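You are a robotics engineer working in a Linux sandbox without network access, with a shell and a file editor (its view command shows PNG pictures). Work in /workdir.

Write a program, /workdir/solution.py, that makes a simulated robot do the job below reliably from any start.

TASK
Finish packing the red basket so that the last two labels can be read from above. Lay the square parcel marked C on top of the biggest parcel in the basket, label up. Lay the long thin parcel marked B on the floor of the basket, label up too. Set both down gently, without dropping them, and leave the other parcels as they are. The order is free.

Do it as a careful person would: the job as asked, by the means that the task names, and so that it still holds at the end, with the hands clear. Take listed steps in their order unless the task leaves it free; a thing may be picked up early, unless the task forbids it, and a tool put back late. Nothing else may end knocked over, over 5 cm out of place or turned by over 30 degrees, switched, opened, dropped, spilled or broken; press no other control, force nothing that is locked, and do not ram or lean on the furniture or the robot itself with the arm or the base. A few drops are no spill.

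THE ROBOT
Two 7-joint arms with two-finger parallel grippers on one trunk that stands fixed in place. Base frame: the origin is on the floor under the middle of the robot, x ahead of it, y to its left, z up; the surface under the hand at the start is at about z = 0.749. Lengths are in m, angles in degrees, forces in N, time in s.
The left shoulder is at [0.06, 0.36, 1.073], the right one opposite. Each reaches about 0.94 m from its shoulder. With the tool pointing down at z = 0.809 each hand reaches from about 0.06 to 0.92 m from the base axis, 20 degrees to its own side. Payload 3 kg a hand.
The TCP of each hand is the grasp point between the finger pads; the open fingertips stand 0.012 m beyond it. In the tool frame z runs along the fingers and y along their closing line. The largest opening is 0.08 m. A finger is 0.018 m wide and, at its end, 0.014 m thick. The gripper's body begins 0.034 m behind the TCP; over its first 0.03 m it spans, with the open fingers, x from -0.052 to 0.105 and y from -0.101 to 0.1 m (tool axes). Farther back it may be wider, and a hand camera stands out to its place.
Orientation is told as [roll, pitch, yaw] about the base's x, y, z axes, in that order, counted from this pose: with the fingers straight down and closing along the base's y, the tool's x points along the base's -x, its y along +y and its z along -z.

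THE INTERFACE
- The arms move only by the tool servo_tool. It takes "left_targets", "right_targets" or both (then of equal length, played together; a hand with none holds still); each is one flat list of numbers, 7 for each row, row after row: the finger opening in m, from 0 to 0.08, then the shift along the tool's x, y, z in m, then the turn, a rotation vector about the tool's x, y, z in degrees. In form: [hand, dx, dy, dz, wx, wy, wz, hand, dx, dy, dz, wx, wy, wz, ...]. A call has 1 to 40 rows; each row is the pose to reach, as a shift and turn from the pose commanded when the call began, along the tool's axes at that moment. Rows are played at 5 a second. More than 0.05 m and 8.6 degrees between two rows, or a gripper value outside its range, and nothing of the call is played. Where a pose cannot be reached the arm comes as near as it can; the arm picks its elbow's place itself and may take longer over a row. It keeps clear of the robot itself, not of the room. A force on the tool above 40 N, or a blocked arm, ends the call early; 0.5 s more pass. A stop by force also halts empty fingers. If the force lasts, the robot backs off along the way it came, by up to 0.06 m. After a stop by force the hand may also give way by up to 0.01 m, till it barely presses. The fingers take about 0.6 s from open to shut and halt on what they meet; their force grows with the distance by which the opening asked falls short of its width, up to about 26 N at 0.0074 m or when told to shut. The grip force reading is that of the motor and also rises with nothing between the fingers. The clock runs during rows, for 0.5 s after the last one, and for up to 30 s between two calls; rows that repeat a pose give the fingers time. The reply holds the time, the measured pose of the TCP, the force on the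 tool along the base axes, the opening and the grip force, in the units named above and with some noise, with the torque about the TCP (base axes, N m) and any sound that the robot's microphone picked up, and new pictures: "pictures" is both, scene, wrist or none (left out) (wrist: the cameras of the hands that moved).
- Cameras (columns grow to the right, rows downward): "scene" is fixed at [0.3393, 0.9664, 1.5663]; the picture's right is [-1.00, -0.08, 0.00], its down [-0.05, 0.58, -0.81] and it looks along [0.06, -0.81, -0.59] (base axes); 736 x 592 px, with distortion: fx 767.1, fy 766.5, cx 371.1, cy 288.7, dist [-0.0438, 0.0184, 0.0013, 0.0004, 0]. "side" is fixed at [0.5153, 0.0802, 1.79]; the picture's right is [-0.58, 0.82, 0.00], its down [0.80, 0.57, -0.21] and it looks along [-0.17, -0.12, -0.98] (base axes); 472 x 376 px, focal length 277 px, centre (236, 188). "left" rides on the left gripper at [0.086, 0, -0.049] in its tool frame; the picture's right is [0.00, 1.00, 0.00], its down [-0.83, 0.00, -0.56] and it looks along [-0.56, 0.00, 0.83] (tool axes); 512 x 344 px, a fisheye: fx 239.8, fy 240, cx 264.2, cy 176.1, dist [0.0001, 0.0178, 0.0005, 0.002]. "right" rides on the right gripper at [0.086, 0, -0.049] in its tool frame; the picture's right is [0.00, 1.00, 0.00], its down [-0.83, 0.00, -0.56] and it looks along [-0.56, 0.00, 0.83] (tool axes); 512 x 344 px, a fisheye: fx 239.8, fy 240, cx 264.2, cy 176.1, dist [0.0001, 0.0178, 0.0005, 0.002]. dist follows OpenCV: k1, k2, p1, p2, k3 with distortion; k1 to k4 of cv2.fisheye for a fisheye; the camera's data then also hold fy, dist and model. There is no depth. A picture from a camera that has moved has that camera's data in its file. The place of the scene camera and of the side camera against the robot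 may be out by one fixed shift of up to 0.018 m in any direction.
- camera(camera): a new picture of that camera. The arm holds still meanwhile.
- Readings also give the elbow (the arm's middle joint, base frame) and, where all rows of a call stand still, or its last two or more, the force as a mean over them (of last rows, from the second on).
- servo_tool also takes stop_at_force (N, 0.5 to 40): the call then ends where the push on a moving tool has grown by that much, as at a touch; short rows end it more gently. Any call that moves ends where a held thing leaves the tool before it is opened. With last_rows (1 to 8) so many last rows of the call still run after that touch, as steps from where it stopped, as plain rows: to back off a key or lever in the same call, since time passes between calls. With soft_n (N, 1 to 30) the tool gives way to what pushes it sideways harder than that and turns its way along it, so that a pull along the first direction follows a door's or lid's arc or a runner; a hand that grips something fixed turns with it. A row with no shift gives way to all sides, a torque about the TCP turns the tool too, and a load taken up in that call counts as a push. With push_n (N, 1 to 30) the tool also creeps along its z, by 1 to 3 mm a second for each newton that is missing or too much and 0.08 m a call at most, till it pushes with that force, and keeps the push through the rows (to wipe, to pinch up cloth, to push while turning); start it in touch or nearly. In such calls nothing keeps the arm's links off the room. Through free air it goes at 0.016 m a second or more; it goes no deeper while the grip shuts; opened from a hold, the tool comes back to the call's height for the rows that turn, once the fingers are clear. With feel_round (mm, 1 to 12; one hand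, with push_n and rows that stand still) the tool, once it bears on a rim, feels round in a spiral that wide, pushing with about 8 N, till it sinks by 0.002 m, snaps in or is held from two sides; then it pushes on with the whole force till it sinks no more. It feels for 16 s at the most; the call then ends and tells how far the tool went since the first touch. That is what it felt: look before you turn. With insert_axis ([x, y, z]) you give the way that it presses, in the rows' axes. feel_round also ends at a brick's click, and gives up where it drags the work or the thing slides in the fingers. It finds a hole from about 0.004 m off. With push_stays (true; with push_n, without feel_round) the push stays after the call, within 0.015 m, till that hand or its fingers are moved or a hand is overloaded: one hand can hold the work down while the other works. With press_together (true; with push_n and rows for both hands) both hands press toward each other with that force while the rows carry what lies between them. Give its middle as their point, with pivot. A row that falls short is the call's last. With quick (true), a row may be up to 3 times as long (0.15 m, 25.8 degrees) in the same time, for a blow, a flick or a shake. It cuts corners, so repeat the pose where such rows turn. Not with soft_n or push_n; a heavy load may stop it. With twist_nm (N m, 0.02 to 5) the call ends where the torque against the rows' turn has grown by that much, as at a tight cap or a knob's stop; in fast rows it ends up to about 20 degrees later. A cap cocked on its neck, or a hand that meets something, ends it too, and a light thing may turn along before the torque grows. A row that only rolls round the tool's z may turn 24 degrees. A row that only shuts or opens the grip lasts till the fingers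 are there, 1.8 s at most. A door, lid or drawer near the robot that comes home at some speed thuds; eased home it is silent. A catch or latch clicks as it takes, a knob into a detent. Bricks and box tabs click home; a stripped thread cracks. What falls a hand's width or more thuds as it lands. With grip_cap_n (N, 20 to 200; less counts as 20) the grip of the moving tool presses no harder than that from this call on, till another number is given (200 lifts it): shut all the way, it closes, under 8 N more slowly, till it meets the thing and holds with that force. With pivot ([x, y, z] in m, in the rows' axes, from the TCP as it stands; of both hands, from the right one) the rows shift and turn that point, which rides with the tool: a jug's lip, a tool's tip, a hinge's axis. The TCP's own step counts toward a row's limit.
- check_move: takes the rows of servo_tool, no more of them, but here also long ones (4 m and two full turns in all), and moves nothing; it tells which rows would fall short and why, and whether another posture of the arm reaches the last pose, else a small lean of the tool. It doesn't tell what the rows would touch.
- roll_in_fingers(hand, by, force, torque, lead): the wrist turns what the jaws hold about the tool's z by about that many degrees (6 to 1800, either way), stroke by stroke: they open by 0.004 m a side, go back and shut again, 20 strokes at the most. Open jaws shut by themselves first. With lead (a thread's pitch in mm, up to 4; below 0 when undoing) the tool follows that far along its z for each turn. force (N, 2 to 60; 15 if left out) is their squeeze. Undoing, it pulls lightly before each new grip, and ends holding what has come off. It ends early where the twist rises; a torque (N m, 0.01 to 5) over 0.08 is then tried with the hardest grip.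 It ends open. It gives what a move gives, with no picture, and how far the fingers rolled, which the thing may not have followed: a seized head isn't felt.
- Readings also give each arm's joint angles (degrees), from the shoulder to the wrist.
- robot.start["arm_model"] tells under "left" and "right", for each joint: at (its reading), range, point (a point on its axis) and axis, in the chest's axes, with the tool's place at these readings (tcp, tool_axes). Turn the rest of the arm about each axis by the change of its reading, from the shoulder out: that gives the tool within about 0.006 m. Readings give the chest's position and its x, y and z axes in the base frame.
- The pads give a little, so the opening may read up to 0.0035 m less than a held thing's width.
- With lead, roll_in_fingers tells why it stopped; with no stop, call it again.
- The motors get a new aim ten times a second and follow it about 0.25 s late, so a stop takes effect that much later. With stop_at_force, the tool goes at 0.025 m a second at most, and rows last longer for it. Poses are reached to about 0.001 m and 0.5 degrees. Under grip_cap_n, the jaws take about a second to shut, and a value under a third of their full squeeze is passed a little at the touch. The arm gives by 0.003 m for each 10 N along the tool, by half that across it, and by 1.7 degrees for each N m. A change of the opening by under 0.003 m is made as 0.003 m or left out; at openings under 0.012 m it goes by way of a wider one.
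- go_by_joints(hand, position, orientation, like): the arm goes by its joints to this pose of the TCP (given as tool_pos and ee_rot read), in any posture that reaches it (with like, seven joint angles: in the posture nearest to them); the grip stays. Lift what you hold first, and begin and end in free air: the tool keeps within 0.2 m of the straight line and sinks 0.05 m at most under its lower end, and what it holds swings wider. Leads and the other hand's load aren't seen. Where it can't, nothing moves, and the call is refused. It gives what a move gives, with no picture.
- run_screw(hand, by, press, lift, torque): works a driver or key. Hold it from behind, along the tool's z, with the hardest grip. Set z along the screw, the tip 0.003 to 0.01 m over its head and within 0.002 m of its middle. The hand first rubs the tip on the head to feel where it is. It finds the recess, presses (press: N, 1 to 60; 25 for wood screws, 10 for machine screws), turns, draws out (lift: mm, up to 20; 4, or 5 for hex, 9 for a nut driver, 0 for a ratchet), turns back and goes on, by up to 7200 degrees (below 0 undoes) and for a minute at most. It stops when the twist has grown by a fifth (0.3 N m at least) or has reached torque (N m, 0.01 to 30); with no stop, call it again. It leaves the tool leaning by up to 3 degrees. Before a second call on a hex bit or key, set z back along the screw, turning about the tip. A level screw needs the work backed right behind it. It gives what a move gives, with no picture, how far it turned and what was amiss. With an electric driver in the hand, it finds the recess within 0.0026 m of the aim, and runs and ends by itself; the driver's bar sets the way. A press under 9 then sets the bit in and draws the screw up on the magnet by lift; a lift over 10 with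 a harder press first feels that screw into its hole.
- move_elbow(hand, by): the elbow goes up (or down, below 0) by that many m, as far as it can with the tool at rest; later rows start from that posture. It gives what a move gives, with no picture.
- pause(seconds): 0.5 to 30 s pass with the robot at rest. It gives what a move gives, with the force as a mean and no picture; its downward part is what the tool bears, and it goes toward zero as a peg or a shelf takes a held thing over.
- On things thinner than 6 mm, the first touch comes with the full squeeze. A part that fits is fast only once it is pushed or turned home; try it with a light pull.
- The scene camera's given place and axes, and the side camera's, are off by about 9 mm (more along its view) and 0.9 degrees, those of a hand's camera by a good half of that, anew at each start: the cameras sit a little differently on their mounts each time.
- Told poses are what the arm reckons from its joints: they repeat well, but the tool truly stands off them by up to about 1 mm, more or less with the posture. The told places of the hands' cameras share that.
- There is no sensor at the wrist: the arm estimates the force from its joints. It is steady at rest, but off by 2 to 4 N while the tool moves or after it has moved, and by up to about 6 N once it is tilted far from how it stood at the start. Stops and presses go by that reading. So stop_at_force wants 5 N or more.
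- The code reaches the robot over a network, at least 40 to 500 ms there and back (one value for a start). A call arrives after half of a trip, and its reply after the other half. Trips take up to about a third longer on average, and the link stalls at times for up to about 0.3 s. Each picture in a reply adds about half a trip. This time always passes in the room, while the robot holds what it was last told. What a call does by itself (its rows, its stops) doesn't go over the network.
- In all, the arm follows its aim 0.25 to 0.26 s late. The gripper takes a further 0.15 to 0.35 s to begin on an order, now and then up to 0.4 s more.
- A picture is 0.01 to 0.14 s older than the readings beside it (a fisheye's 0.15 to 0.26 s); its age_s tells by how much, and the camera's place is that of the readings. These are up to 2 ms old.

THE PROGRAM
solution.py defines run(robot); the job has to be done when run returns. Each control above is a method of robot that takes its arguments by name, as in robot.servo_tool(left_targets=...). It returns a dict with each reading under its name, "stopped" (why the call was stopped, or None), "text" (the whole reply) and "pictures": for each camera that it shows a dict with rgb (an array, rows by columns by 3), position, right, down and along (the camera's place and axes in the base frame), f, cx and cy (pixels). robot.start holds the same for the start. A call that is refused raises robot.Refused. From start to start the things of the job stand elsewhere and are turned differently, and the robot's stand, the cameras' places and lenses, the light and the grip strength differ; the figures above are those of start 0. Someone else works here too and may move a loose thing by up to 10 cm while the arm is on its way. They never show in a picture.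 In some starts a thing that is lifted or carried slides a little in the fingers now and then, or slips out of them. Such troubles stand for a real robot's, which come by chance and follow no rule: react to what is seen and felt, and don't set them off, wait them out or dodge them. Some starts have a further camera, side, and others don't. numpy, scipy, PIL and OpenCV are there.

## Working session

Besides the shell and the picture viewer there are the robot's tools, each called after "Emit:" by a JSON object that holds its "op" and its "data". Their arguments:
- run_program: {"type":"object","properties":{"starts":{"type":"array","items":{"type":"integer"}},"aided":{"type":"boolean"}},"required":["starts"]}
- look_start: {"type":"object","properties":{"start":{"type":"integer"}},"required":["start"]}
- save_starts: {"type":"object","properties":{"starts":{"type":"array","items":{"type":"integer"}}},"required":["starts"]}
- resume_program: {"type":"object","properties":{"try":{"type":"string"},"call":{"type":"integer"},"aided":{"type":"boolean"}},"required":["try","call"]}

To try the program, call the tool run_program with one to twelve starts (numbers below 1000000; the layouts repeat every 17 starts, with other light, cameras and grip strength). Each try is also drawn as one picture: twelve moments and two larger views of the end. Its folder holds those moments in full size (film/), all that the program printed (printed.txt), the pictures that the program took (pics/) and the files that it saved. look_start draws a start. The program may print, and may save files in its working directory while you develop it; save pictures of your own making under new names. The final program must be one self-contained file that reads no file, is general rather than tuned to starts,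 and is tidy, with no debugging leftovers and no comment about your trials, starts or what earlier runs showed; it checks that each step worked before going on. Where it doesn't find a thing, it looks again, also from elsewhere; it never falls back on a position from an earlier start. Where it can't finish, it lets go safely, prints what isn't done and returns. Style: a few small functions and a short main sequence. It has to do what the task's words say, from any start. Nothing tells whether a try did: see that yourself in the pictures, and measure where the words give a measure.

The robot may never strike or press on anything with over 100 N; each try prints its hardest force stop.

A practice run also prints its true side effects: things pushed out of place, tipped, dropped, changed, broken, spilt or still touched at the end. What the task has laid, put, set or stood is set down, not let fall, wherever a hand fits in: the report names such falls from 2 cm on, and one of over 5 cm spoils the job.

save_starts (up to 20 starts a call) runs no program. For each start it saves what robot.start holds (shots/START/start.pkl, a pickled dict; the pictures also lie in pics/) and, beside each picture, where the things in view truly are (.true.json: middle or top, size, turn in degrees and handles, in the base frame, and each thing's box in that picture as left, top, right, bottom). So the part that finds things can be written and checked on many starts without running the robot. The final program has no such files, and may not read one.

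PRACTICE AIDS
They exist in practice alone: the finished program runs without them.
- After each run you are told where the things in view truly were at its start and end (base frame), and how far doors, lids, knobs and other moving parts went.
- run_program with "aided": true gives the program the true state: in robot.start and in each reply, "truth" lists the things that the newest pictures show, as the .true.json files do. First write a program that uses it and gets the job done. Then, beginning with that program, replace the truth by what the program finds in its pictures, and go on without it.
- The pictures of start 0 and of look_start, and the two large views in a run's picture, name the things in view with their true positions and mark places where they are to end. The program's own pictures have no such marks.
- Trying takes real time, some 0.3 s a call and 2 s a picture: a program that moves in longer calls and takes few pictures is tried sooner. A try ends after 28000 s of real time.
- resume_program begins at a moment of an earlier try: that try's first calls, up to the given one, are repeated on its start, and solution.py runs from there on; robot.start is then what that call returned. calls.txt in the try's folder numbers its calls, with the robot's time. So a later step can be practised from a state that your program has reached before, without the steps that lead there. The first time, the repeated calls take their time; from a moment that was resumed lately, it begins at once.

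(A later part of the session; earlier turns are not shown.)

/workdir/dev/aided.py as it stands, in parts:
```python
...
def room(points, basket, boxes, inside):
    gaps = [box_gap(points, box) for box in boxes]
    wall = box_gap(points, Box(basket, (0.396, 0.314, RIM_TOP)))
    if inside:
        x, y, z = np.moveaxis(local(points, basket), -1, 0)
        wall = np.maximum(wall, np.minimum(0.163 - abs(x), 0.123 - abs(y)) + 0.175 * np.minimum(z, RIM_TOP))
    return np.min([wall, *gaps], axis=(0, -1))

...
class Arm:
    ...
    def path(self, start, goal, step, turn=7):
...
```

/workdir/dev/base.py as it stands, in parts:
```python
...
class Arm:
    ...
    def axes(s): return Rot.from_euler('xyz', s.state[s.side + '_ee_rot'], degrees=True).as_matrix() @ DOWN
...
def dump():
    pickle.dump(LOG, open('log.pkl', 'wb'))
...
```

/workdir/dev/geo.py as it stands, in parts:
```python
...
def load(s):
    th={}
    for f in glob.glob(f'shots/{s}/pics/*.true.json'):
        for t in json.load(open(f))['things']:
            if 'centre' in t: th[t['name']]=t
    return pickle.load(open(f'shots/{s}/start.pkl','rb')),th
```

View /tmp/m.png

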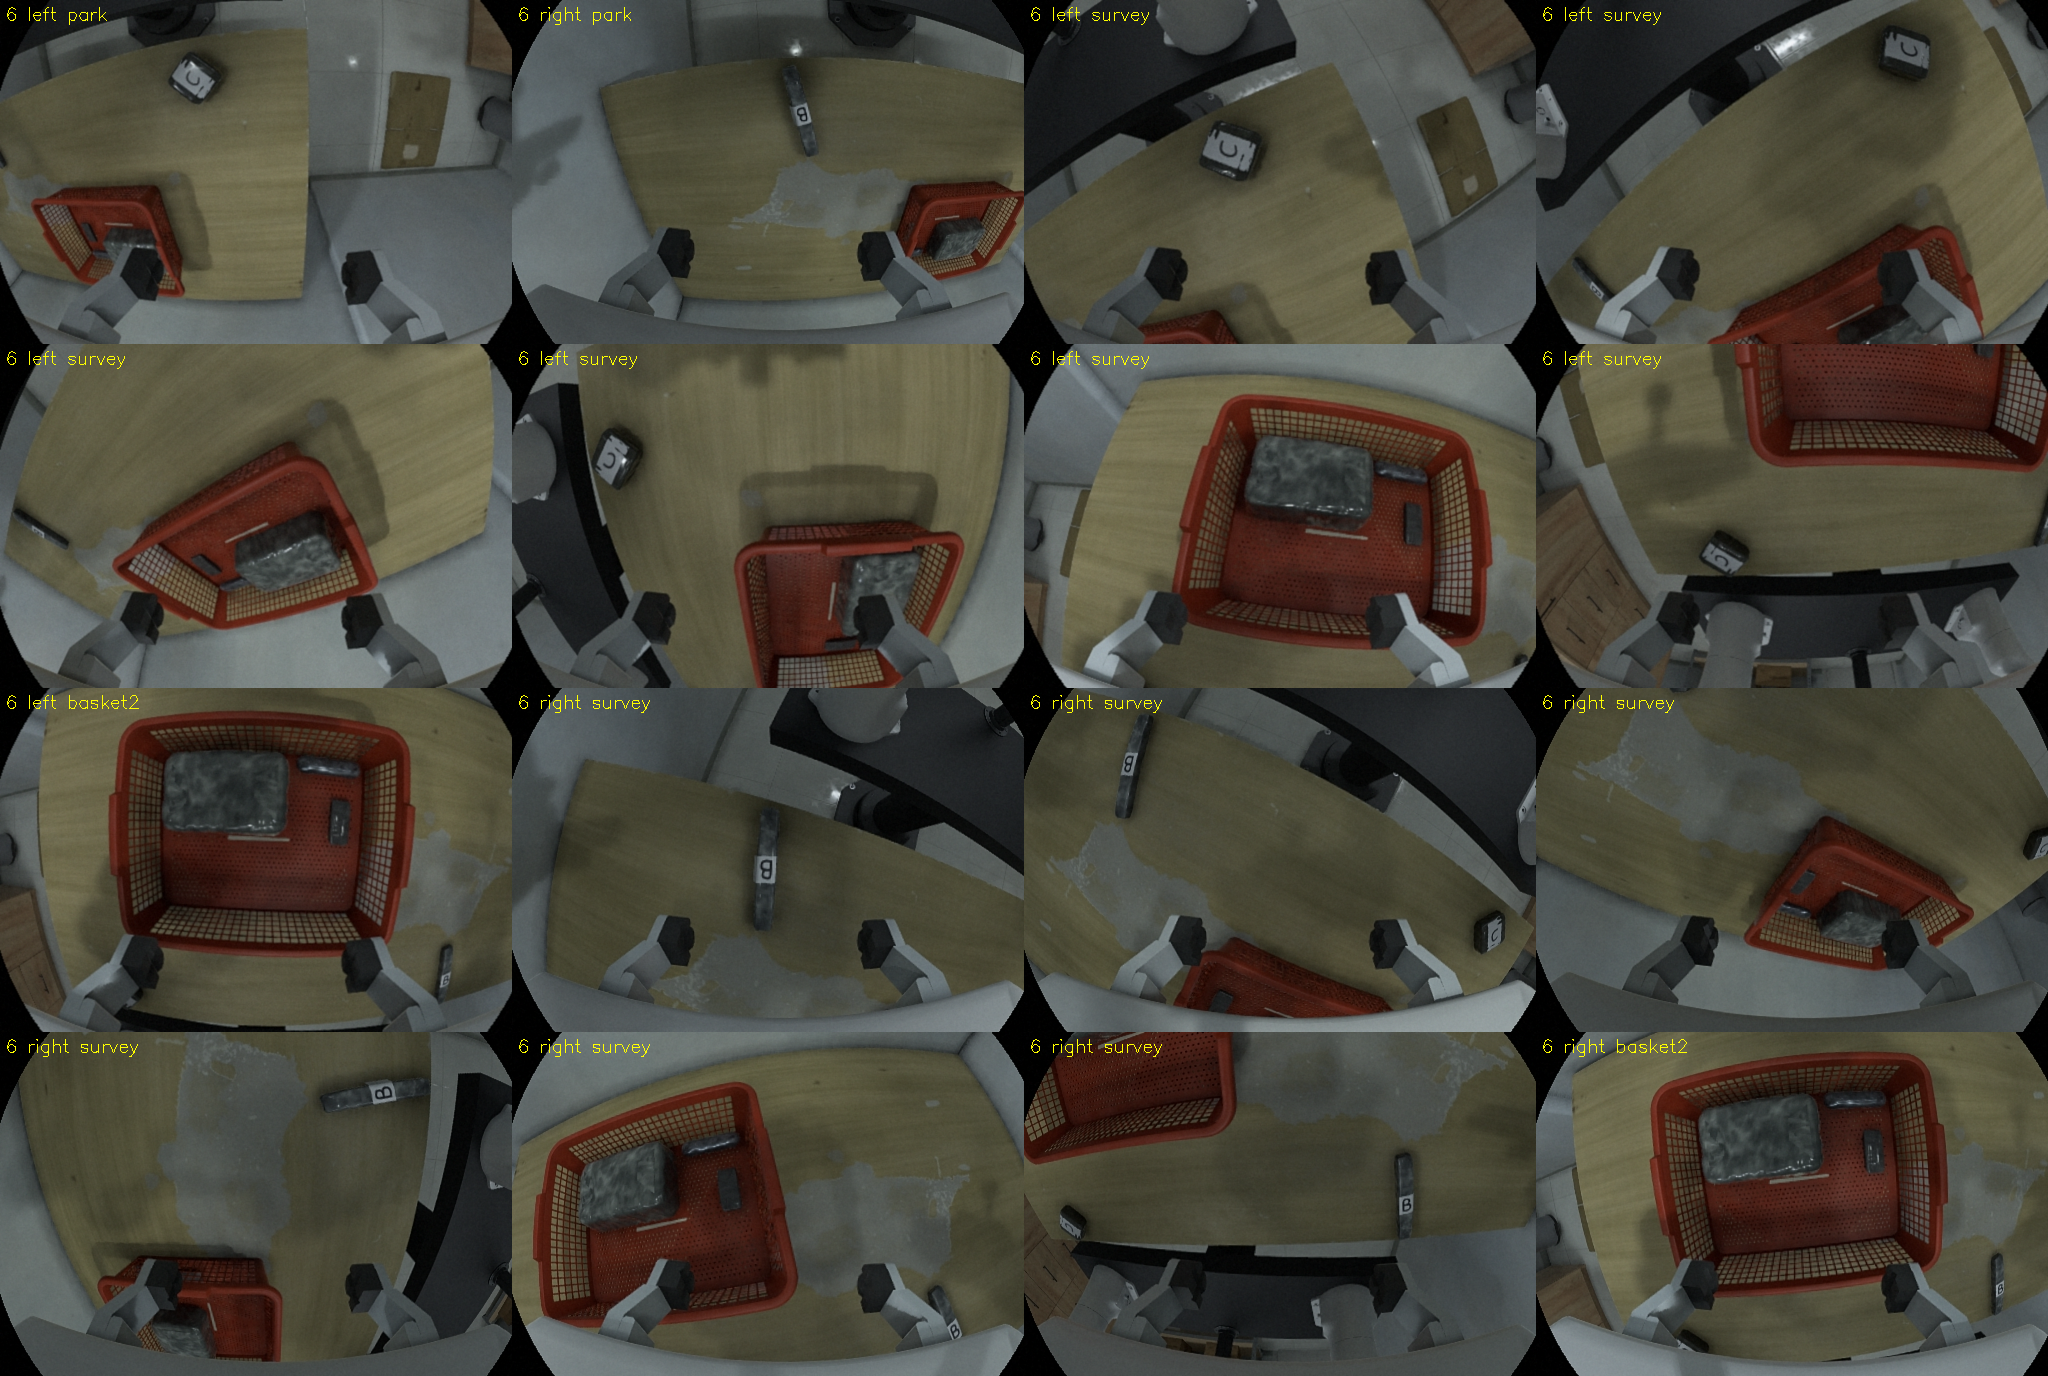

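```bash
cd /workdir && cat > dev/vis.py <<'E'
import itertools
from collections import namedtuple

import cv2
import numpy as np
from scipy import ndimage, optimize
from scipy.spatial.transform import Rotation

Edge = namedtuple("Edge", "length width corner low high layer sign")
RIM = [Edge(0.390, 0.310, 0.035, 0.107, 0.109, "red", -1)]
BIG_EDGES = [Edge(0.186, 0.122, 0.02, 0.05, 0.05, "red", 1)]
STICK_EDGES = [Edge(0.183, 0.028, 0.006, 0.005, 0.018, "light", 1), Edge(0.039, 0.027, 0.001, 0.0235, 0.0235, "blue", -1)]
SQUARE_EDGES = [Edge(0.077, 0.073, 0.012, 0.007, 0.024, "light", 1), Edge(0.068, 0.040, 0.001, 0.032, 0.032, "blue", -1)]
PADS = np.array([[-0.0426, 0.0412, 0.0876], [0.0436, 0.0412, 0.0876]])

def turned(points, yaw):
    c, s = np.cos(np.radians(yaw)), np.sin(np.radians(yaw))
    x, y, z = np.moveaxis(np.asarray(points, float), -1, 0)
    return np.stack(np.broadcast_arrays(c * x - s * y, s * x + c * y, z), -1)

def placed(points, pose):
    return turned(points, pose[..., 3]) + pose[..., :3]

def local(points, pose):
    return turned(points - pose[:3], -pose[3])


class Camera:
    """A fisheye picture's camera, corrected by its mount (shift and turn in the camera's axes)."""

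    def __init__(self, picture, mount):
        told = np.array([picture["right"], picture["down"], picture["along"]])
        self.eye = picture["position"] + mount[:3] @ told
        self.pads = picture["position"] + PADS @ told
        self.axes = Rotation.from_rotvec(mount[3:]).as_matrix().T @ told
        self.focal, self.centre = np.array([[picture["f"], picture["fy"]], [picture["cx"], picture["cy"]]])
        self.lens = [*picture["dist"][::-1], 1]

    def pixels(self, points):
        seen = (points - self.eye) @ self.axes.T
        radius = np.linalg.norm(seen[..., :2], axis=-1, keepdims=True) + 1e-9
        angle = np.arctan2(radius, seen[..., 2:])
        return seen[..., :2] / radius * angle * np.polyval(self.lens, angle ** 2) * self.focal + self.centre

    def rays(self, pixels):
        flat = (pixels - self.centre) / self.focal
        angle = radius = np.linalg.norm(flat, axis=-1, keepdims=True) + 1e-9
        for _ in range(5):
            angle = radius / np.polyval(self.lens, angle ** 2)
        return np.hstack([flat / radius * np.sin(angle), np.cos(angle)]) @ self.axes


def pad_pixels(pictures):
    """The middles of the two open finger pads: what stays dark in every picture."""
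    brightest = np.max([cv2.GaussianBlur(np.float32(p["rgb"].max(2)), (0, 0), 1) for p in pictures], 0)
    smooth, (rows, columns), middles = cv2.GaussianBlur(brightest, (0, 0), 6), np.indices(brightest.shape), []
    camera = Camera(pictures[0], np.zeros(6))
    for column, row in camera.pixels(camera.pads):
        near = np.hypot(columns - column, rows - row) < 50
        seed = ndimage.minimum_position(smooth, near)
        dark = near & (brightest < (smooth[seed] + np.median(brightest[near])) / 2)
        dark = (brightest < (smooth[seed] + np.median(brightest[near])) / 2)
        blobs = ndimage.label(ndimage.binary_opening(dark, iterations=5))[0]
        middles.append(ndimage.center_of_mass(blobs == blobs[seed])[::-1])
    return np.array(middles)


def shared_features(pictures):
    """For each pair of pictures, the pixels at which they show the same spots of the room."""
    sift = cv2.SIFT_create(contrastThreshold=0.01, enable_precise_upscale=True)
    features = [sift.detectAndCompute(cv2.normalize(p["rgb"], None, 0, 255, cv2.NORM_MINMAX)[..., ::-1], None) for p in pictures]
    for (i, (keys_i, codes_i)), (j, (keys_j, codes_j)) in itertools.combinations(enumerate(features), 2):
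        codes_i, codes_j = (np.sqrt(c / c.sum(1, keepdims=True)) for c in (codes_i, codes_j))
        pairs = np.reshape([(keys_i[m.queryIdx].pt, keys_j[m.trainIdx].pt)
                            for m, other in cv2.BFMatcher().knnMatch(codes_i, codes_j, k=2)
                            if m.distance < 0.85 * other.distance], (-1, 2, 2))
        yield i, j, pairs[np.linalg.norm(pairs[:, 0] - pairs[:, 1], axis=1) > 3]


def calibrate(pictures, wp=5):
    """The mount with which rays to the same spots meet and the pads appear where they are seen."""
    shared, pads = list(shared_features(pictures)), pad_pixels(pictures)

    def misses(mount):
        cameras, parts = [Camera(p, mount) for p in pictures], []
        for i, j, pairs in shared:
            a, b, base = cameras[i].rays(pairs[:, 0]), cameras[j].rays(pairs[:, 1]), cameras[j].eye - cameras[i].eye
            parts.append(240 * np.cross(a, b) @ base / np.linalg.norm(np.hstack([np.cross(a, base), np.cross(b, base)]), axis=1))
        return np.concatenate([*parts, np.tile((cameras[0].pixels(cameras[0].pads) - pads).ravel()/2, wp)])

    mount = np.zeros(6)
    for scale in (3, 1, 0.5):
        mount = optimize.least_squares(misses, mount, loss="arctan", f_scale=scale, x_scale=0.01).x
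    c = Camera(pictures[0], mount)
    calibrate.info = (abs(misses(mount)) < 0.7).sum(), c.pixels(c.pads) - pads
    return mount
E
cat > dev/t2.py <<'E'
import sys,pickle,glob,time; sys.path.insert(0,'dev')
from vis import *
M1=pickle.load(open('dev/mounts3.pkl','rb'))
R={'left':[],'right':[]}
for f in sorted(glob.glob('runs/00[567]*/log.pkl')):
    L=pickle.load(open(f,'rb')); s=int(f.split('start')[1].split('/')[0])
    for c in ('left','right'):
        E=[e for e in L if e['side']==c and e['tag'] in('start','park','survey','basket1','basket2')]
        P=[e['picture'] for e in E]
        cam=Camera(P[0],M1[s,c]); d=(pad_pixels(P)-cam.pixels(cam.pads)); R[c].append(d.ravel())
        told=(P[0]['position']-E[0]['pose'][:3])*1000
        print(s,c[0],d.ravel().round(1),told.round(1),P[0]['along'].round(3),end=' | ')
    print()
for c in R: print(np.median(R[c],0),np.std(R[c],0))
E
time python dev/t2.py
```

```text
103 l [-1.7 -0.9  0.8 -0.6] [-86.   -0.1  48.5] [ 0.563  0.    -0.826] | 103 r [-2.9 -0.  -2.7  0.7] [-87.3   1.   49.1] [ 0.562  0.    -0.827] | 
104 l [-1.3 -3.3 -0.5 -2.8] [-86.2   0.2  48.6] [ 0.563 -0.001 -0.827] | 104 r [-2.   0.9 -2.5  1.4] [-87.2   1.1  49.1] [ 0.562 -0.001 -0.827] | 
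105 l [ 0.8 -4.6 -0.4 -4.5] [-85.9  -0.3  48.8] [ 0.561  0.003 -0.828] | 105 r [ 0.1 -4.5 -3.9 -4.3] [-87.1   0.8  49.2] [ 0.562  0.002 -0.827] | 
106 l [-3.   3.3  4.1  2.8] [-85.9   0.1  48.3] [ 0.563  0.001 -0.826] | 106 r [-1.9 -7.2 -4.9 -5.7] [-87.1   1.3  49.3] [ 0.562 -0.    -0.827] | 
107 l [-1.9 -2.3  0.6 -1.5] [-85.9  -0.1  48.6] [ 0.561  0.001 -0.828] | 107 r [-2.9 -1.4 -3.7 -0. ] [-86.8   1.1  49. ] [ 0.561  0.    -0.828] | 
110 l [-0.4 -1.4  2.  -1.7] [-85.6   0.1  48.6] [ 0.564  0.    -0.826] | 110 r [-2.7 -0.9 -2.4 -0.1] [-86.8   0.8  49.3] [ 0.563  0.    -0.827] | 
111 l [-1.1 -1.7 -0.7 -1.5] [-86.   -0.1  48.6] [ 0.561  0.    -0.828] | 111 r [-2.5  0.  -1.9  1.1] [-87.2   1.   49.4] [ 0.56   0.    -0.828] | 
108 l [-3.7 -2.2 -1.8 -0.8] [-85.8   0.1  49. ] [ 0.561 -0.003 -0.828] | 108 r [-5.7  2.4 -4.1  4.4] [-87.2   1.   49.4] [ 0.563 -0.002 -0.826] | 
113 l [-0.2 -3.6 -0.4 -3.3] [-85.8  -0.4  48.4] [ 0.562  0.002 -0.827] | 113 r [-1.7 -2.2 -1.6 -1.7] [-87.2   1.1  49.1] [ 0.563 -0.001 -0.827] | 
125 l [-2.  -1.7 -0.7 -0.9] [-85.7   0.   48.9] [ 0.562 -0.001 -0.827] | 125 r [-2.5 -1.9 -2.8 -0.5] [-87.    1.2  49. ] [ 0.563 -0.001 -0.826] | 
126 l [-1.6 -2.   1.2 -1.7] [-85.8   0.1  48.9] [ 0.561 -0.001 -0.828] | 126 r [-1.6 -2.3 -2.3 -1.5] [-87.2   1.2  49.1] [ 0.563 -0.001 -0.826] | 
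129 l [-2.6 -2.  -3.4 -0.8] [-85.6   0.1  49. ] [ 0.562  0.001 -0.827] | 129 r [-3.5  0.3 -2.9  1.4] [-87.1   1.   49.2] [ 0.564 -0.    -0.826] | 
130 l [-0.8 -2.7  0.6 -2.6] [-85.8  -0.1  48.8] [ 0.563  0.001 -0.826] | 130 r [-2.8 -1.2 -2.6 -0.4] [-87.1   0.9  49. ] [ 0.562  0.001 -0.827] | 
131 l [-0.6 -1.2  1.  -1.3] [-86.    0.   48.6] [ 0.563 -0.001 -0.826] | 131 r [-1.5 -0.  -1.7  0.9] [-87.1   1.1  49.3] [ 0.562  0.    -0.827] | 
132 l [ 0.4  2.4 -0.7  3. ] [-87.8   0.3  47.4] [ 0.562  0.    -0.827] | 132 r [ 0.6 -0.9 -1.3 -0.9] [-87.2   1.1  49.1] [ 0.562  0.    -0.827] | 
133 l [-1.3  0.9  1.1  0.8] [-85.8  -0.1  48.5] [ 0.564 -0.001 -0.826] | 133 r [-2.6 -0.9 -2.5 -0.2] [-87.1   0.9  49.2] [ 0.563 -0.    -0.826] | 
134 l [-4.6  4.7  2.4  4.9] [-86.    0.   48.6] [ 0.562 -0.    -0.827] | 134 r [-1.7 -1.5  0.3 -1.1] [-87.1   0.7  49.5] [ 0.562 -0.    -0.827] | 
136 l [ 3.2 -7.3 -3.  -7.5] [-85.7  -0.1  48.5] [ 0.565 -0.002 -0.825] | 136 r [-0.2  0.2 -2.2  0.4] [-87.3   1.1  49.4] [ 0.563 -0.001 -0.826] | 
137 l [-2.3 -5.7 -2.1 -3.9] [-85.8  -0.4  48.9] [ 0.562  0.001 -0.827] | 137 r [-2.1 -0.1 -1.2  0.8] [-87.1   1.   49. ] [ 0.563  0.001 -0.826] | 
110 l [-0.4 -1.1  2.  -1.4] [-85.6   0.1  48.6] [ 0.564  0.    -0.826] | 110 r [-2.9 -0.7 -2.5 -0.3] [-86.8   0.8  49.3] [ 0.563  0.    -0.827] | 
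113 l [-0.2 -3.4  0.  -3.1] [-85.8  -0.4  48.4] [ 0.562  0.002 -0.827] | 113 r [-1.8 -3.2 -2.2 -4.1] [-87.2   1.1  49.1] [ 0.563 -0.001 -0.827] | 
129 l [-2.7 -1.9 -3.4 -0.5] [-85.6   0.1  49. ] [ 0.562  0.001 -0.827] | 129 r [-3.7  0.3 -3.3  1.1] [-87.1   1.   49.2] [ 0.564 -0.    -0.826] | 
136 l [ 3.2 -7.2 -2.9 -7.6] [-85.7  -0.1  48.5] [ 0.565 -0.002 -0.825] | 136 r [-0.3  0.3 -2.6  0.1] [-87.3   1.1  49.4] [ 0.563 -0.001 -0.826] | 
5 l [ 0.4  0.3 -0.8  0.2] [-86.   -0.1  48.4] [ 0.563  0.    -0.827] | 5 r [-3.2 -1.6 -0.9 -0.6] [-87.1   1.1  49.3] [ 0.563  0.001 -0.826] | 
6 l [-0.4  1.4  1.8  0.9] [-85.7   0.2  48.7] [ 0.562 -0.001 -0.827] | 6 r [-2.8  2.4 -1.   3. ] [-86.8   1.1  49.2] [ 0.562 -0.001 -0.828] | 
[-1.08892244 -1.87049465 -0.41196484 -1.37560067] [1.78126743 2.83461354 1.88520798 2.78940473]
[-2.47449557 -0.85732284 -2.45292305 -0.1207916 ] [1.2963299  1.96527074 1.09642358 2.10408352]
real	0m2.340s
user	0m2.405s
sys	0m0.124s
```

```bash
cd /workdir && python - <<'E'
s=open('dev/vis.py').read()
s=s.replace("PADS = np.array([[-0.0426, 0.0412, 0.0876], [0.0436, 0.0412, 0.0876]])","""PADS = np.array([[0.0028, -0.0429, 0.0009], [0.0028, 0.0433, 0.0009]])
DOWN = np.diag([-1.0, 1.0, -1.0])

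def tool_axes(yaw, lean):
    return Rotation.from_euler("ZY", [yaw, lean], degrees=True).as_matrix() @ DOWN
""")
s=s.replace("""        self.pads = picture["position"] + PADS @ told\n""","")
s=s.replace("def pad_pixels(pictures):","def pad_pixels(pictures, expected):").replace("""    camera = Camera(pictures[0], np.zeros(6))
    for column, row in camera.pixels(camera.pads):""","    for column, row in expected:")
s=s.replace("        dark = near & (brightest < (smooth[seed] + np.median(brightest[near])) / 2)\n","")
s=s.replace("def calibrate(pictures, wp=5):","def calibrate(pictures, pads, wp=5):").replace("shared, pads = list(shared_features(pictures)), pad_pixels(pictures)","shared = list(shared_features(pictures))\n    seen = pad_pixels(pictures, Camera(pictures[0], np.zeros(6)).pixels(pads))")
s=s.replace("cameras[0].pixels(cameras[0].pads) - pads","cameras[0].pixels(pads) - seen").replace("c.pixels(c.pads) - pads","c.pixels(pads) - seen")
s+='''

class View(Camera):
    """A picture as layers of log brightness, to be read at points of the room."""

    def __init__(self, picture, mount):
        super().__init__(picture, mount)
        rgb = cv2.GaussianBlur(np.float32(picture["rgb"]), (0, 0), 0.7) + 8
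        rows, columns = np.indices(rgb.shape[:2])
        rgb[np.hypot(columns - picture["cx"], rows - picture["cy"]) > 1.09 * picture["f"]] = np.nan
        r, g, b = cv2.split(np.log(rgb))
        self.layers = {"red": r - g, "light": 1.5 * r - 0.5 * b, "blue": b, "warm": r - b}

    def sample(self, layer, points):
        return cv2.remap(self.layers[layer], np.float32(self.pixels(points)), None, cv2.INTER_LINEAR, borderValue=np.nan)


def outline(edge, count=160):
    """Points round a rounded rectangle, and their outward normals."""
    angles = np.radians(np.arange(4)[:, None] * 90 + np.linspace(0, 90, 7))
    corners = np.array([[1, 1, 0], [-1, 1, 0], [-1, -1, 0], [1, -1, 0]]) * (np.array([edge.length, edge.width, 0]) / 2 - edge.corner)
    normals = np.stack([np.cos(angles), np.sin(angles), 0 * angles], -1)
    nodes = np.dstack([corners[:, None] + edge.corner * normals, normals]).reshape(-1, 6)
    way = np.linalg.norm((nodes - np.roll(nodes, 1, 0))[:, :3], axis=1).cumsum()
    marks = np.linspace(0, way[-1], count, endpoint=False)
    return np.hsplit(np.transpose([np.interp(marks, way, column, period=way[-1]) for column in nodes.T]), 2)


def blend(views, values, points):
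    """The mean of what the views show, the nearer ones counting more."""
    weights = np.array([np.linalg.norm(points - view.eye, axis=-1) ** -4 for view in views]) * np.isfinite(values)
    return (np.nan_to_num(values) * weights).sum(0) / (weights.sum(0) + 5)


def contrast(views, edge, pose, band):
    """How clearly the views show this edge of a thing at this pose, up to 1."""
    points, normals = outline(edge)
    points, normals, steps = placed(points, pose), turned(normals, pose[3]), []
    for view in views:
        facing = ((view.eye - points) * normals).sum(1) / (view.eye[2] - pose[2])
        seen = points + np.outer(np.interp(facing, (-0.05, 0.05), (edge.high, edge.low)), (0, 0, 1))
        outside, inside = view.sample(edge.layer, np.array([seen + band * normals, seen - band * normals]))
        steps.append(np.tanh(edge.sign * (outside - inside) / 0.4))
    return blend(views, steps, points).mean()


def refine(views, edges, pose, free=(0, 1, 3)):
    """The nearby pose at which the edges show best, and the clearness of the weakest one."""
    scale = 0.002 + edges[0].width / 25
    steps = np.diag([scale, scale, scale, 3])[list(free)]
    for band in (scale, 0.003, 0.0015):
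        fit = optimize.minimize(lambda v: -sum(contrast(views, edge, pose + v @ steps, band) for edge in edges),
                                np.zeros(len(free)), method="Nelder-Mead",
                                options={"initial_simplex": np.eye(len(free) + 1, len(free)) * band / scale, "xatol": 0.02})
        pose = pose + fit.x @ steps
    return pose, [contrast(views, edge, pose, 0.003) for edge in edges]


def search(views, edges, middle, reach):
    """The pose within reach of a point, and at its height, at which the edges show best."""
    cell = 0.0025 + edges[0].width / 60
    ticks = np.arange(-reach - edges[0].length / 2, reach + edges[0].length / 2, cell)
    grid = np.stack(np.meshgrid(ticks, ticks, 0, indexing="ij"), -1)[:, :, 0] + middle
    fields, found = [], []
    for edge in edges:
        tops = [cv2.GaussianBlur(view.sample(edge.layer, grid + (0, 0, (edge.low + edge.high) / 2)), (0, 0), 0.8) for view in views]
        slopes = np.gradient(tops, axis=1) + 1j * np.gradient(tops, axis=2)
        fields.append(edge.sign * blend(views, slopes / np.hypot(abs(slopes), 0.08), grid))
    half = int(edges[0].length / cell * 0.72)
    for yaw in range(-90, 90, 4):
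        scores = []
        for edge, field in zip(edges, fields):
            points, normals = turned(outline(edge), yaw)
            kernel = np.zeros((2 * half + 1, 2 * half + 1, 3), np.float32)
            np.add.at(kernel, tuple(np.rint(points[:, :2].T / cell).astype(int) + half), normals / len(points))
            scores.append(cv2.filter2D(np.float32(field.real), -1, kernel[..., 0]) + cv2.filter2D(np.float32(field.imag), -1, kernel[..., 1]))
        _, score, _, (column, row) = cv2.minMaxLoc(np.prod(np.maximum(scores, 0), 0))
        found.append((score, *grid[row, column], yaw))
    search.score = max(found)[0] ** (1/len(edges))
    return refine(views, edges, np.array(max(found)[1:]))
'''
s=s.replace("import itertools\n","import functools\nimport itertools\n").replace("def outline(","@functools.cache\ndef outline(")
open('dev/vis.py','w').write(s)
E
cat > dev/t2.py <<'E'
import sys,pickle,glob,time; sys.path.insert(0,'dev')
from vis import *
M1=pickle.load(open('dev/mounts3.pkl','rb')); out={}
for f in sorted(glob.glob('runs/00[567]*/log.pkl')):
    L=pickle.load(open(f,'rb')); s=int(f.split('start')[1].split('/')[0])
    for c in ('left','right'):
        E=[e for e in L if e['side']==c and e['tag'] in('start','park','survey','basket1','basket2')][:8]
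        P=[e['picture'] for e in E]; p=E[0]['pose']; t0=time.time()
        R=Rotation.from_euler('xyz',E[1]['rot'],degrees=True).as_matrix()@DOWN
        P[:2]=P[1],P[0]
        m=calibrate(P,E[1]['pose'][:3]+PADS@R.T); d=m-M1[s,c]; out[f,c]=m
        print(s,c[0],(d[:3]*1000).round(1),np.degrees(d[3:]).round(2),calibrate.info[0],calibrate.info[1].ravel().round(1),'%.1f'%(time.time()-t0))
pickle.dump(out,open('dev/mounts4.pkl','wb'))
E
time python dev/t2.py
```

```text
103 l [0.5 0.3 1.1] [ 0.07 -0.1   0.03] 315 [-0.1  0.1 -0.2 -0.1] 0.7
103 r [ 0.2 -0.1  1.2] [-0.04 -0.02  0.05] 309 [-0.2  0.2 -0.5  0.1] 0.7
104 l [ 0.2  1.4 -0.3] [ 0.15 -0.04 -0.04] 216 [ 0.2  0.2 -0.1  0. ] 0.7
104 r [ 0.  -0.3  1. ] [-0.01  0.   -0.02] 434 [ 0.4  0.2 -0.5  0.3] 0.7
105 l [-0.3  1.2 -1.5] [ 0.1   0.01 -0.02] 300 [ 0.2  0.2 -0.3  0. ] 0.6
105 r [ 0.1  0.9 -2.5] [-0.07  0.09  0.01] 441 [ 0.1 -0.1 -3.5  0.2] 0.7
106 l [ 0.5 -1.7  0.9] [-0.06  0.07 -0.1 ] 277 [ 0.  -0.8 -5.9  0.6] 0.8
106 r [ 1.   1.5 -2.8] [-0.14  0.04 -0.12] 429 [-0.6 -0.2 -4.7  0.2] 0.8
107 l [0.  0.8 0.8] [ 0.19  0.02 -0.02] 396 [-0.1  0.3 -0.1 -0.2] 0.7
107 r [-0.3  0.   0.5] [-0.06  0.11 -0.05] 255 [-0.   0.3 -0.1 -0.3] 0.8
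110 l [-1.1  0.8  0.9] [0.18 0.15 0.09] 308 [-0.6  0.  -0.5 -0.2] 0.9
110 r [0.3 0.8 1.1] [ 0.17  0.   -0.  ] 366 [-0.1  0.2 -0.6  0. ] 0.6
111 l [0.7 0.5 0.1] [ 0.12 -0.1   0.08] 327 [ 0.1  0.1  0.  -0.1] 0.9
111 r [-0.3  0.5  1.2] [ 0.09  0.03 -0.02] 251 [ 0.2  0.3 -0.5 -0.1] 0.8
108 l [0.9 0.5 1. ] [ 0.2  -0.07 -0.09] 265 [-0.1  0.   0.2 -0.1] 0.7
108 r [ 1.7 -0.5  2.1] [ 0.17 -0.22 -0.02] 169 [ 0.  -0.   0.1 -0. ] 0.9
113 l [-0.3  1.1 -0.5] [ 0.1   0.01 -0.01] 334 [ 0.   0.1 -0.2  0. ] 0.8
113 r [-0.9  1.1  0.9] [ 0.02  0.21 -0.  ] 300 [-0.1  0.1 -0.5  0.2] 0.9
125 l [0.6 0.4 0.2] [-0.   -0.14 -0.03] 353 [-0.1  0.  -0.6 -0.1] 0.7
125 r [-0.   0.9  1. ] [ 0.06  0.09 -0.03] 207 [-0.2  0.3 -0.2 -0.2] 0.8
126 l [0.  1.  1.1] [ 0.17 -0.02  0.01] 378 [-0.   0.  -0.2 -0. ] 0.7
126 r [ 0.6  0.9 -0.9] [-0.07  0.01 -0.05] 375 [ 0.1 -0.1 -2.9  0.1] 0.7
129 l [1.4 0.1 0. ] [ 0.13 -0.13 -0.16] 227 [ 0.  -0.1 -0.   0.1] 1.0
129 r [ 0.2 -0.1  1.3] [ 0.14 -0.08  0.  ] 327 [ 0.2 -0.1 -0.   0.2] 0.6
130 l [0.  0.4 0. ] [-0.2  -0.19  0.12] 346 [ 0.4  0.3 -0.1 -0. ] 0.7
130 r [0.8 1.6 2.6] [ 0.25 -0.   -0.1 ] 290 [-4.1 -0.3 -0.5  0.6] 0.7
131 l [-0.   0.3  0.9] [ 0.04 -0.05  0.07] 365 [-0.4 -0.2 -0.2 -0.1] 0.7
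131 r [-0.5  0.1  0.9] [ 0.02  0.11 -0.  ] 330 [-0.5  0.3 -0.6 -0.2] 0.6
132 l [ 0.1  1.  -0.4] [ 0.12 -0.05 -0.09] 397 [-0.4  0.1 -0.4 -0.3] 0.7
132 r [-0.4  0.1 -0.7] [-0.    0.07  0.04] 360 [-0.3 -0.1 -2.4  0. ] 0.8
133 l [ 0.2 -0.8  1.4] [-0.08 -0.04  0.03] 360 [-0.3  0.1 -0.1 -0.3] 0.6
133 r [0.  0.3 0.9] [ 0.07 -0.01 -0.01] 447 [-0.1  0.2 -0.2 -0. ] 0.6
134 l [-0.2 -1.6  2.9] [-0.15  0.01  0.12] 327 [ 2.8  0.3 -0.1 -0.3] 0.7
134 r [-0.3  0.7  0.7] [-0.12  0.19  0.  ] 309 [-0.4 -0.2 -3.5  0.2] 0.8
136 l [-0.3  1.1 -3.7] [-0.07 -0.   -0.03] 317 [-0.1 -0.1  0.3  0.1] 1.0
136 r [ 0.  -0.8 -0.4] [-0.07 -0.03  0.  ] 203 [-0.2  0.1 -1.6 -0. ] 0.8
137 l [ 0.9  1.6 -0.8] [ 0.27 -0.12 -0.15] 260 [ 0.   0.3 -0.2 -0.2] 0.7
137 r [ 0.2 -0.2  0.7] [-0.12  0.01 -0.02] 316 [-0.4 -0.  -3.4 -0.1] 0.7
110 l [0.3 0.8 1.8] [ 0.1 -0.1  0. ] 442 [-3.2 -0.2 -1.6  0.3] 2.8
110 r [0.3 0.3 0.4] [ 0.02  0.02 -0.12] 1261 [ 0.3 -0.6 -1.4 -0.1] 1.2
113 l [ 0.2  1.  -0.5] [ 0.02 -0.01  0.03] 620 [-0.   0.1 -2.   0.1] 1.6
113 r [-0.2  0.9  0.5] [ 0.05  0.09 -0.07] 729 [-1.2  0.7 -2.2  3. ] 1.5
129 l [1.6 0.1 0.2] [ 0.07 -0.2  -0.03] 450 [-0.1  0.   0.2 -0.3] 2.1
129 r [ 1.6 -0.7  1. ] [-0.03 -0.16 -0.04] 1130 [-1.7 -0.2 -3.2  1.3] 1.3
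136 l [ 0.2  0.8 -3.9] [-0.15 -0.11  0.15] 407 [ 0.   0.  -0.3  0. ] 2.5
136 r [ 0.9 -0.1  0.5] [-0.02 -0.14 -0.04] 930 [-2.7 -1.1 -2.   0.2] 2.0
5 l [ 0.  -1.  -0.6] [-0.1  -0.02  0.14] 319 [ 0.   0.2 -0.5 -0.3] 1.7
5 r [-0.3  1.8  1.6] [ 0.41  0.03 -0.25] 580 [-0.  -0.2 -0.3  0.2] 1.7
6 l [-0.4 -0.7  0.7] [-0.07  0.03  0.17] 530 [ 0.   0.2 -0.3 -0.2] 2.0
6 r [ 0.2 -0.5  2.4] [ 0.06 -0.02 -0.05] 653 [-1.9 -0.7 -1.4 -0.3] 1.8
real	0m51.124s
user	1m21.572s
sys	0m1.416s
```

```bash
cd /workdir && python - <<'E'
s=open('dev/vis.py').read()
s=s.replace("np.tile((cameras[0].pixels(pads) - seen).ravel()/2, wp)","np.tile((cameras[0].pixels(pads) - seen).mean(0) * (0.2, 0.08), 16)")
open('dev/vis.py','w').write(s)
E
python dev/t2.py | tail -12
cat > dev/t3.py <<'E'
import sys,pickle,glob,time; sys.path.insert(0,'dev')
from vis import *
M=pickle.load(open('dev/mounts4.pkl','rb'))
def tp(K,name):
    t = K[name]
    if name == 'floor': return np.array([*t['top'][:2], t['top'][2] - 0.004, t['yaw']])
    return np.array([*t['centre'][:2], t['foot_top_z'][0], t['yaw']])
def err(r,t):
    pose,sc=r
    return '%5.1f %5.1f %4.1f %5.1f '%(*(local(pose[:3],t)*1000),(pose[3]-t[3]+90)%180-90)+'/'.join('%.2f'%x for x in np.atleast_1d(sc))
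if __name__=='__main__':
  for f in sorted(glob.glob('runs/00[567]*/log.pkl')):
    L=pickle.load(open(f,'rb'))
    E=[e for e in L if e['tag'] in('start','park','survey','basket1')]; K=E[-1]['K']
    V=[View(e['picture'],M[f,e['side']]) for e in E]; t0=time.time()
    r=search(V,RIM,np.array([.65,0,.75]),0.3); line=f[14:17]+err(r,tp(K,'floor'))
    for e in L:
        if e['tag']=='basket2': r2=refine([View(e['picture'],M[f,e['side']])],RIM,r[0],(0,1,2,3)); line+=' |'+err(r2,tp(K,'floor'))
    for ed,n in ((STICK_EDGES,'thin stick parcel'),(SQUARE_EDGES,'square parcel')):
        r=search(V,ed,np.array([.5,0,r2[0][2]]),0.6); line+=' ||'+err(r,tp(K,n))+' %.2f'%search.score
    print(line,'%.0f'%(time.time()-t0),flush=True)
E
time python dev/t3.py
```

```text
110 l [0.2 0.6 1.7] [ 0.08 -0.09  0.  ] 468 [-2.9 -0.1 -1.6  0.4] 2.8
110 r [0.3 0.5 0.3] [ 0.05  0.02 -0.12] 1277 [ 0.4 -1.1 -1.4 -0.6] 1.4
113 l [ 0.2  0.5 -0.6] [-0.04 -0.02  0.02] 637 [ 0.3  1.  -2.4  1.1] 2.1
113 r [-0.3  0.4  0.7] [ 0.    0.09 -0.06] 747 [-1.1  1.7 -1.9  3.9] 1.6
129 l [1.5 0.2 0.1] [ 0.08 -0.2  -0.02] 463 [ 0.2 -0.4  0.4 -0.7] 2.7
129 r [ 1.5 -0.8  1. ] [-0.03 -0.15 -0.03] 1151 [-1.6  0.  -3.   1.5] 1.3
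136 l [ 0.8  0.8 -3.8] [-0.15 -0.17  0.14] 422 [-1.2 -0.  -1.3  0.3] 2.2
136 r [ 0.7 -0.   0.4] [-0.02 -0.12 -0.04] 951 [-2.3 -1.3 -1.7 -0.1] 1.9
5 l [ 0.2 -0.8 -0.9] [-0.1  -0.03  0.16] 331 [ 0.1 -0.6 -1.  -1. ] 2.0
5 r [-0.1  1.7  1.5] [ 0.41  0.01 -0.25] 590 [-0.2 -0.4 -0.7  0.1] 2.0
6 l [-0.2 -0.9  0.1] [-0.12  0.    0.19] 539 [ 0.5 -0.1 -1.3 -0.5] 2.1
6 r [0.1 0.  2.1] [ 0.1  -0.   -0.05] 674 [-1.5 -1.8 -1.5 -1.5] 1.7
103  0.2  -1.2 -1.0  -0.2 0.51 | -5.0   0.2  1.9  -0.2 0.52 | -0.6  -0.9 -2.0  -0.5 0.52 || 95.5 253.6 -2.0 -73.4 0.31/0.56 0.47 ||  0.8   0.8 -2.0   0.1 0.49/0.90 0.58 5
104  0.5  -2.0  2.0   0.5 0.58 | -4.1  -0.2  2.8   0.4 0.55 | -0.1  -0.9 -1.0   0.1 0.49 ||  1.1   0.5 -1.0   0.5 0.32/0.81 0.53 ||  1.7  -0.1 -1.0  -0.1 0.55/0.90 0.69 5
105 -0.7   8.2 -9.0  -0.1 0.33 | -1.3  -0.4 -0.1   0.3 0.52 | -5.5  -1.4  1.8  -0.1 0.51 ||-301.0  34.8  1.8  52.5 0.36/0.48 0.50 ||  1.8   0.0  1.8   0.7 0.52/0.83 0.53 5
106  0.6  -1.3 -1.0  -0.3 0.57 | -4.4   0.4  4.5   0.1 0.52 |  1.2  -2.7 -3.5  -0.7 0.50 ||  0.2   0.7 -3.5  -0.3 0.24/0.71 0.46 ||  1.2   1.0 -3.5  -0.5 0.46/0.83 0.49 5
107 -0.2  -1.6 -1.0  -0.0 0.57 | -4.8  -0.4  1.4  -0.1 0.55 | -0.6  -1.2 -0.8  -0.2 0.51 || -0.1  -0.0 -0.8  -0.0 0.33/0.81 0.54 ||  1.3  -0.5 -0.8  -0.1 0.61/0.90 0.65 5
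110 -0.2  -0.8 -3.0  -0.4 0.61 |  1.2   0.4 -0.9  -0.2 0.52 | -4.7  -0.2  0.7  -0.5 0.53 ||228.6 240.6  0.7 -88.2 0.33/0.57 0.49 ||  0.8   0.6  0.7  -1.0 0.58/0.88 0.57 4
111  1.0  -1.0 -3.0  -0.4 0.54 | -4.3  -0.6  1.7  -0.6 0.53 |  0.3  -0.5  0.4  -1.0 0.51 || -1.1   1.4  0.4  -0.5 0.24/0.71 0.49 ||  0.5  -0.9  0.4  -0.0 0.62/0.88 0.70 4
108  0.8  -0.9 -7.0  -0.4 0.50 | -3.4   0.2 -1.7  -0.5 0.53 |  0.6   0.0 -1.5  -1.0 0.53 || -0.1  -0.2 -1.5   0.2 0.34/0.79 0.51 || -2.2  -1.1 -1.5   1.0 0.46/0.86 0.57 5
113 -1.8  -0.7  6.0   0.7 0.43 |  0.2  -1.0 -0.9   0.8 0.53 |  0.8  -1.1 -1.3   0.1 0.53 || -1.2  -0.3 -1.3   0.0 0.39/0.79 0.56 ||  0.9   0.4 -1.3  -0.8 0.57/0.89 0.65 5
125 -0.4  -0.9 -9.0  -0.6 0.40 | -0.5  -0.6 -0.1  -0.2 0.53 |  1.7  -0.0 -1.3  -0.9 0.53 || -0.8  -0.3 -1.3   0.1 0.35/0.80 0.54 ||  0.5  -0.3 -1.3  -0.4 0.42/0.88 0.59 5
126 -1.2  -1.8 -1.0   0.2 0.55 | -4.1  -0.7  0.9   0.1 0.54 | -0.7  -2.2 -0.8  -0.0 0.51 ||  0.3  -0.4 -0.8   0.3 0.24/0.81 0.47 ||  0.0   0.5 -0.8  -0.8 0.63/0.86 0.71 5
129 -0.5  -2.0 -10.0  -0.5 0.44 | -0.2  -0.1 -2.6  -0.2 0.52 | -1.0   0.3 -1.5  -0.8 0.54 ||  0.5  -1.1 -1.5  -0.7 0.44/0.74 0.49 ||  1.4  -0.4 -1.5  -0.4 0.54/0.86 0.52 5
130  1.1  -1.6 -3.0  -0.7 0.49 | -0.4  -1.8 -0.7  -0.4 0.52 | -0.1  -0.4 -3.8  -0.7 0.53 ||  0.2  -1.0 -3.8   0.1 0.36/0.78 0.56 ||  1.0   1.6 -3.8  -1.0 0.55/0.89 0.66 5
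131  2.6 -10.0 10.0  -0.1 0.43 | -3.6   0.1  1.4  -0.1 0.54 |  1.5  -0.5 -1.8  -0.5 0.53 ||-272.4 437.5 -1.8   3.7 0.37/0.45 0.48 ||  0.6  -0.1 -1.8  -0.8 0.51/0.88 0.62 5
132  2.0  -5.7  5.0  -0.6 0.48 | -4.7  -0.5  2.3  -0.5 0.54 | -0.5  -0.9 -1.5  -0.8 0.51 ||186.0 214.9 -1.5 -77.5 0.36/0.54 0.48 ||  0.3  -0.0 -1.5  -0.6 0.58/0.89 0.55 5
133 -1.8  -1.0 -9.0   0.0 0.40 | -5.0   1.1  1.6   0.2 0.55 | -1.6  -0.5 -1.8  -0.2 0.51 ||  0.9   1.0 -1.8  -0.1 0.29/0.84 0.58 ||  0.5   1.4 -1.8  -0.1 0.58/0.88 0.66 5
134  0.6  -0.9  1.0  -0.3 0.52 | -4.4  -0.3  3.2  -0.1 0.55 | -4.2  -2.8 -0.5  -0.4 0.51 || 33.4 508.2 -0.5 -28.3 0.34/0.51 0.46 ||  0.1  -0.2 -0.5  -0.2 0.67/0.89 0.57 5
136  3.4   0.2  3.0  -0.2 0.43 | -0.5   1.2 -5.1   0.0 0.53 |  1.0   0.3 -1.5  -0.5 0.54 ||  0.7  -0.3 -1.5  -0.3 0.41/0.71 0.54 || -1.0   0.5 -1.5   0.3 0.45/0.85 0.47 5
137 -0.6  -1.0 -2.0  -0.1 0.58 | -1.1  -0.7 -1.3   0.3 0.52 |  0.0  -1.0 -1.5  -0.5 0.53 || 94.8 255.7 -1.5 -72.9 0.30/0.52 0.47 ||  0.8   1.0 -1.5   0.8 0.55/0.87 0.53 5
110  0.3  -0.7 -3.0  -0.4 0.61 |  0.6   0.4 -2.5  -0.4 0.55 | -4.3  -0.5  1.2  -0.2 0.54 ||223.1 298.4  1.2 -79.7 0.35/0.47 0.45 ||  1.5  -0.0  1.2  -0.4 0.61/0.81 0.61 6
113 -0.4  -2.3  6.0   0.1 0.43 |  1.0  -0.3 -0.9   0.5 0.58 |  0.1  -0.1 -0.8   0.4 0.57 || -0.8   0.3 -0.8   0.3 0.37/0.79 0.54 ||  1.0   0.3 -0.8  -1.1 0.56/0.89 0.57 6
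129 -0.6  -2.7 -10.0  -1.2 0.43 | -5.5  -0.6 -1.1  -0.4 0.56 | -0.8   0.2 -1.6  -0.4 0.57 || -0.3  -0.0 -1.6  -0.5 0.38/0.78 0.48 ||  2.4   0.0 -1.6  -0.5 0.48/0.86 0.53 6
136  2.4  -0.1  3.0  -0.2 0.45 | -5.0   1.2  1.1  -0.3 0.57 |  1.6   1.1 -2.2  -0.4 0.54 ||  0.5  -0.0 -2.2  -0.1 0.36/0.82 0.51 || -0.7   0.3 -2.2   0.2 0.42/0.88 0.49 6
5/l  0.2  -8.7  8.0   0.3 0.35 | -4.4  -0.3  0.1  -0.1 0.57 | -0.6   0.9 -1.8  -0.0 0.54 ||  0.2  -0.6 -1.8  -0.1 0.24/0.86 0.50 ||  0.5  -1.0 -1.8  -0.4 0.56/0.90 0.58 6
6/l  0.5  -1.7 -5.0  -0.5 0.50 |  0.1   0.0 -1.2  -0.6 0.55 | -4.7  -0.5  0.8  -0.4 0.54 || -0.6  -1.3  0.8   0.3 0.24/0.86 0.46 ||  0.6  -0.4  0.8  -0.3 0.50/0.87 0.53 6/workdir/dev/vis.py:169: RuntimeWarning: invalid value encountered in divide
  fields.append(edge.sign * blend(views, slopes / np.hypot(abs(slopes), 0.08), grid))

real	2m9.761s
user	2m7.570s
sys	0m2.087s
```

```bash
cd /workdir && cat > dev/t4.py <<'E'
import sys; sys.path.insert(0,'dev')
from t3 import *
def ortho(e,m,pose,ext,h,cell):
    c=Camera(e['picture'],m); g=np.stack(np.meshgrid(np.arange(-ext[0],ext[0],cell),np.arange(ext[1],-ext[1],-cell),h),-1)[:,:,0]
    return cv2.remap(np.float32(e['picture']['rgb']),np.float32(c.pixels(placed(g,pose))),None,cv2.INTER_LINEAR,borderValue=(np.nan,)*3)
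A={k:[] for k in('rim','in','big','B','C')}
for f in sorted(glob.glob('runs/00[567]*/log.pkl')):
    for e in pickle.load(open(f,'rb')):
        m=M[f,e['side']]
        if e['tag']=='basket2':
            A['rim'].append(ortho(e,m,tp(e['K'],'floor'),(.23,.18),.108,.0005)); A['big'].append(ortho(e,m,tp(e['K'],'big parcel'),(.115,.08),.05,.0005))
        if e['tag']=='hover thin stick parcel': A['B'].append(ortho(e,m,tp(e['K'],'thin stick parcel'),(.115,.03),.0235,.00025))
        if e['tag']=='hover square parcel': A['C'].append(ortho(e,m,tp(e['K'],'square parcel'),(.0575,.05),.032,.00025))
A={k:np.clip(np.nanmedian(v,0)*1.5,0,255).astype(np.uint8)[...,::-1].copy() for k,v in A.items() if v}
def draw(im,edges,cell):
    for ed in edges:
        for p in outline(ed)[0]: cv2.circle(im,(int(round(im.shape[1]/2+p[0]/cell)),int(round(im.shape[0]/2-p[1]/cell))),1,(0,255,0),-1)
draw(A['rim'],RIM,.0005);draw(A['big'],BIG_EDGES,.0005);draw(A['B'],STICK_EDGES,.00025);draw(A['C'],SQUARE_EDGES,.00025)
out=np.zeros((730,1860,3),np.uint8)
for k,(r,c) in dict(rim=(0,0),B=(0,930),C=(250,930),big=(250,1395)).items(): out[r:r+A[k].shape[0],c:c+A[k].shape[1]]=A[k]
cv2.imwrite('/tmp/m.png',out)
E
python dev/t4.py 2>/dev/null
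```

```text
(no output)
```

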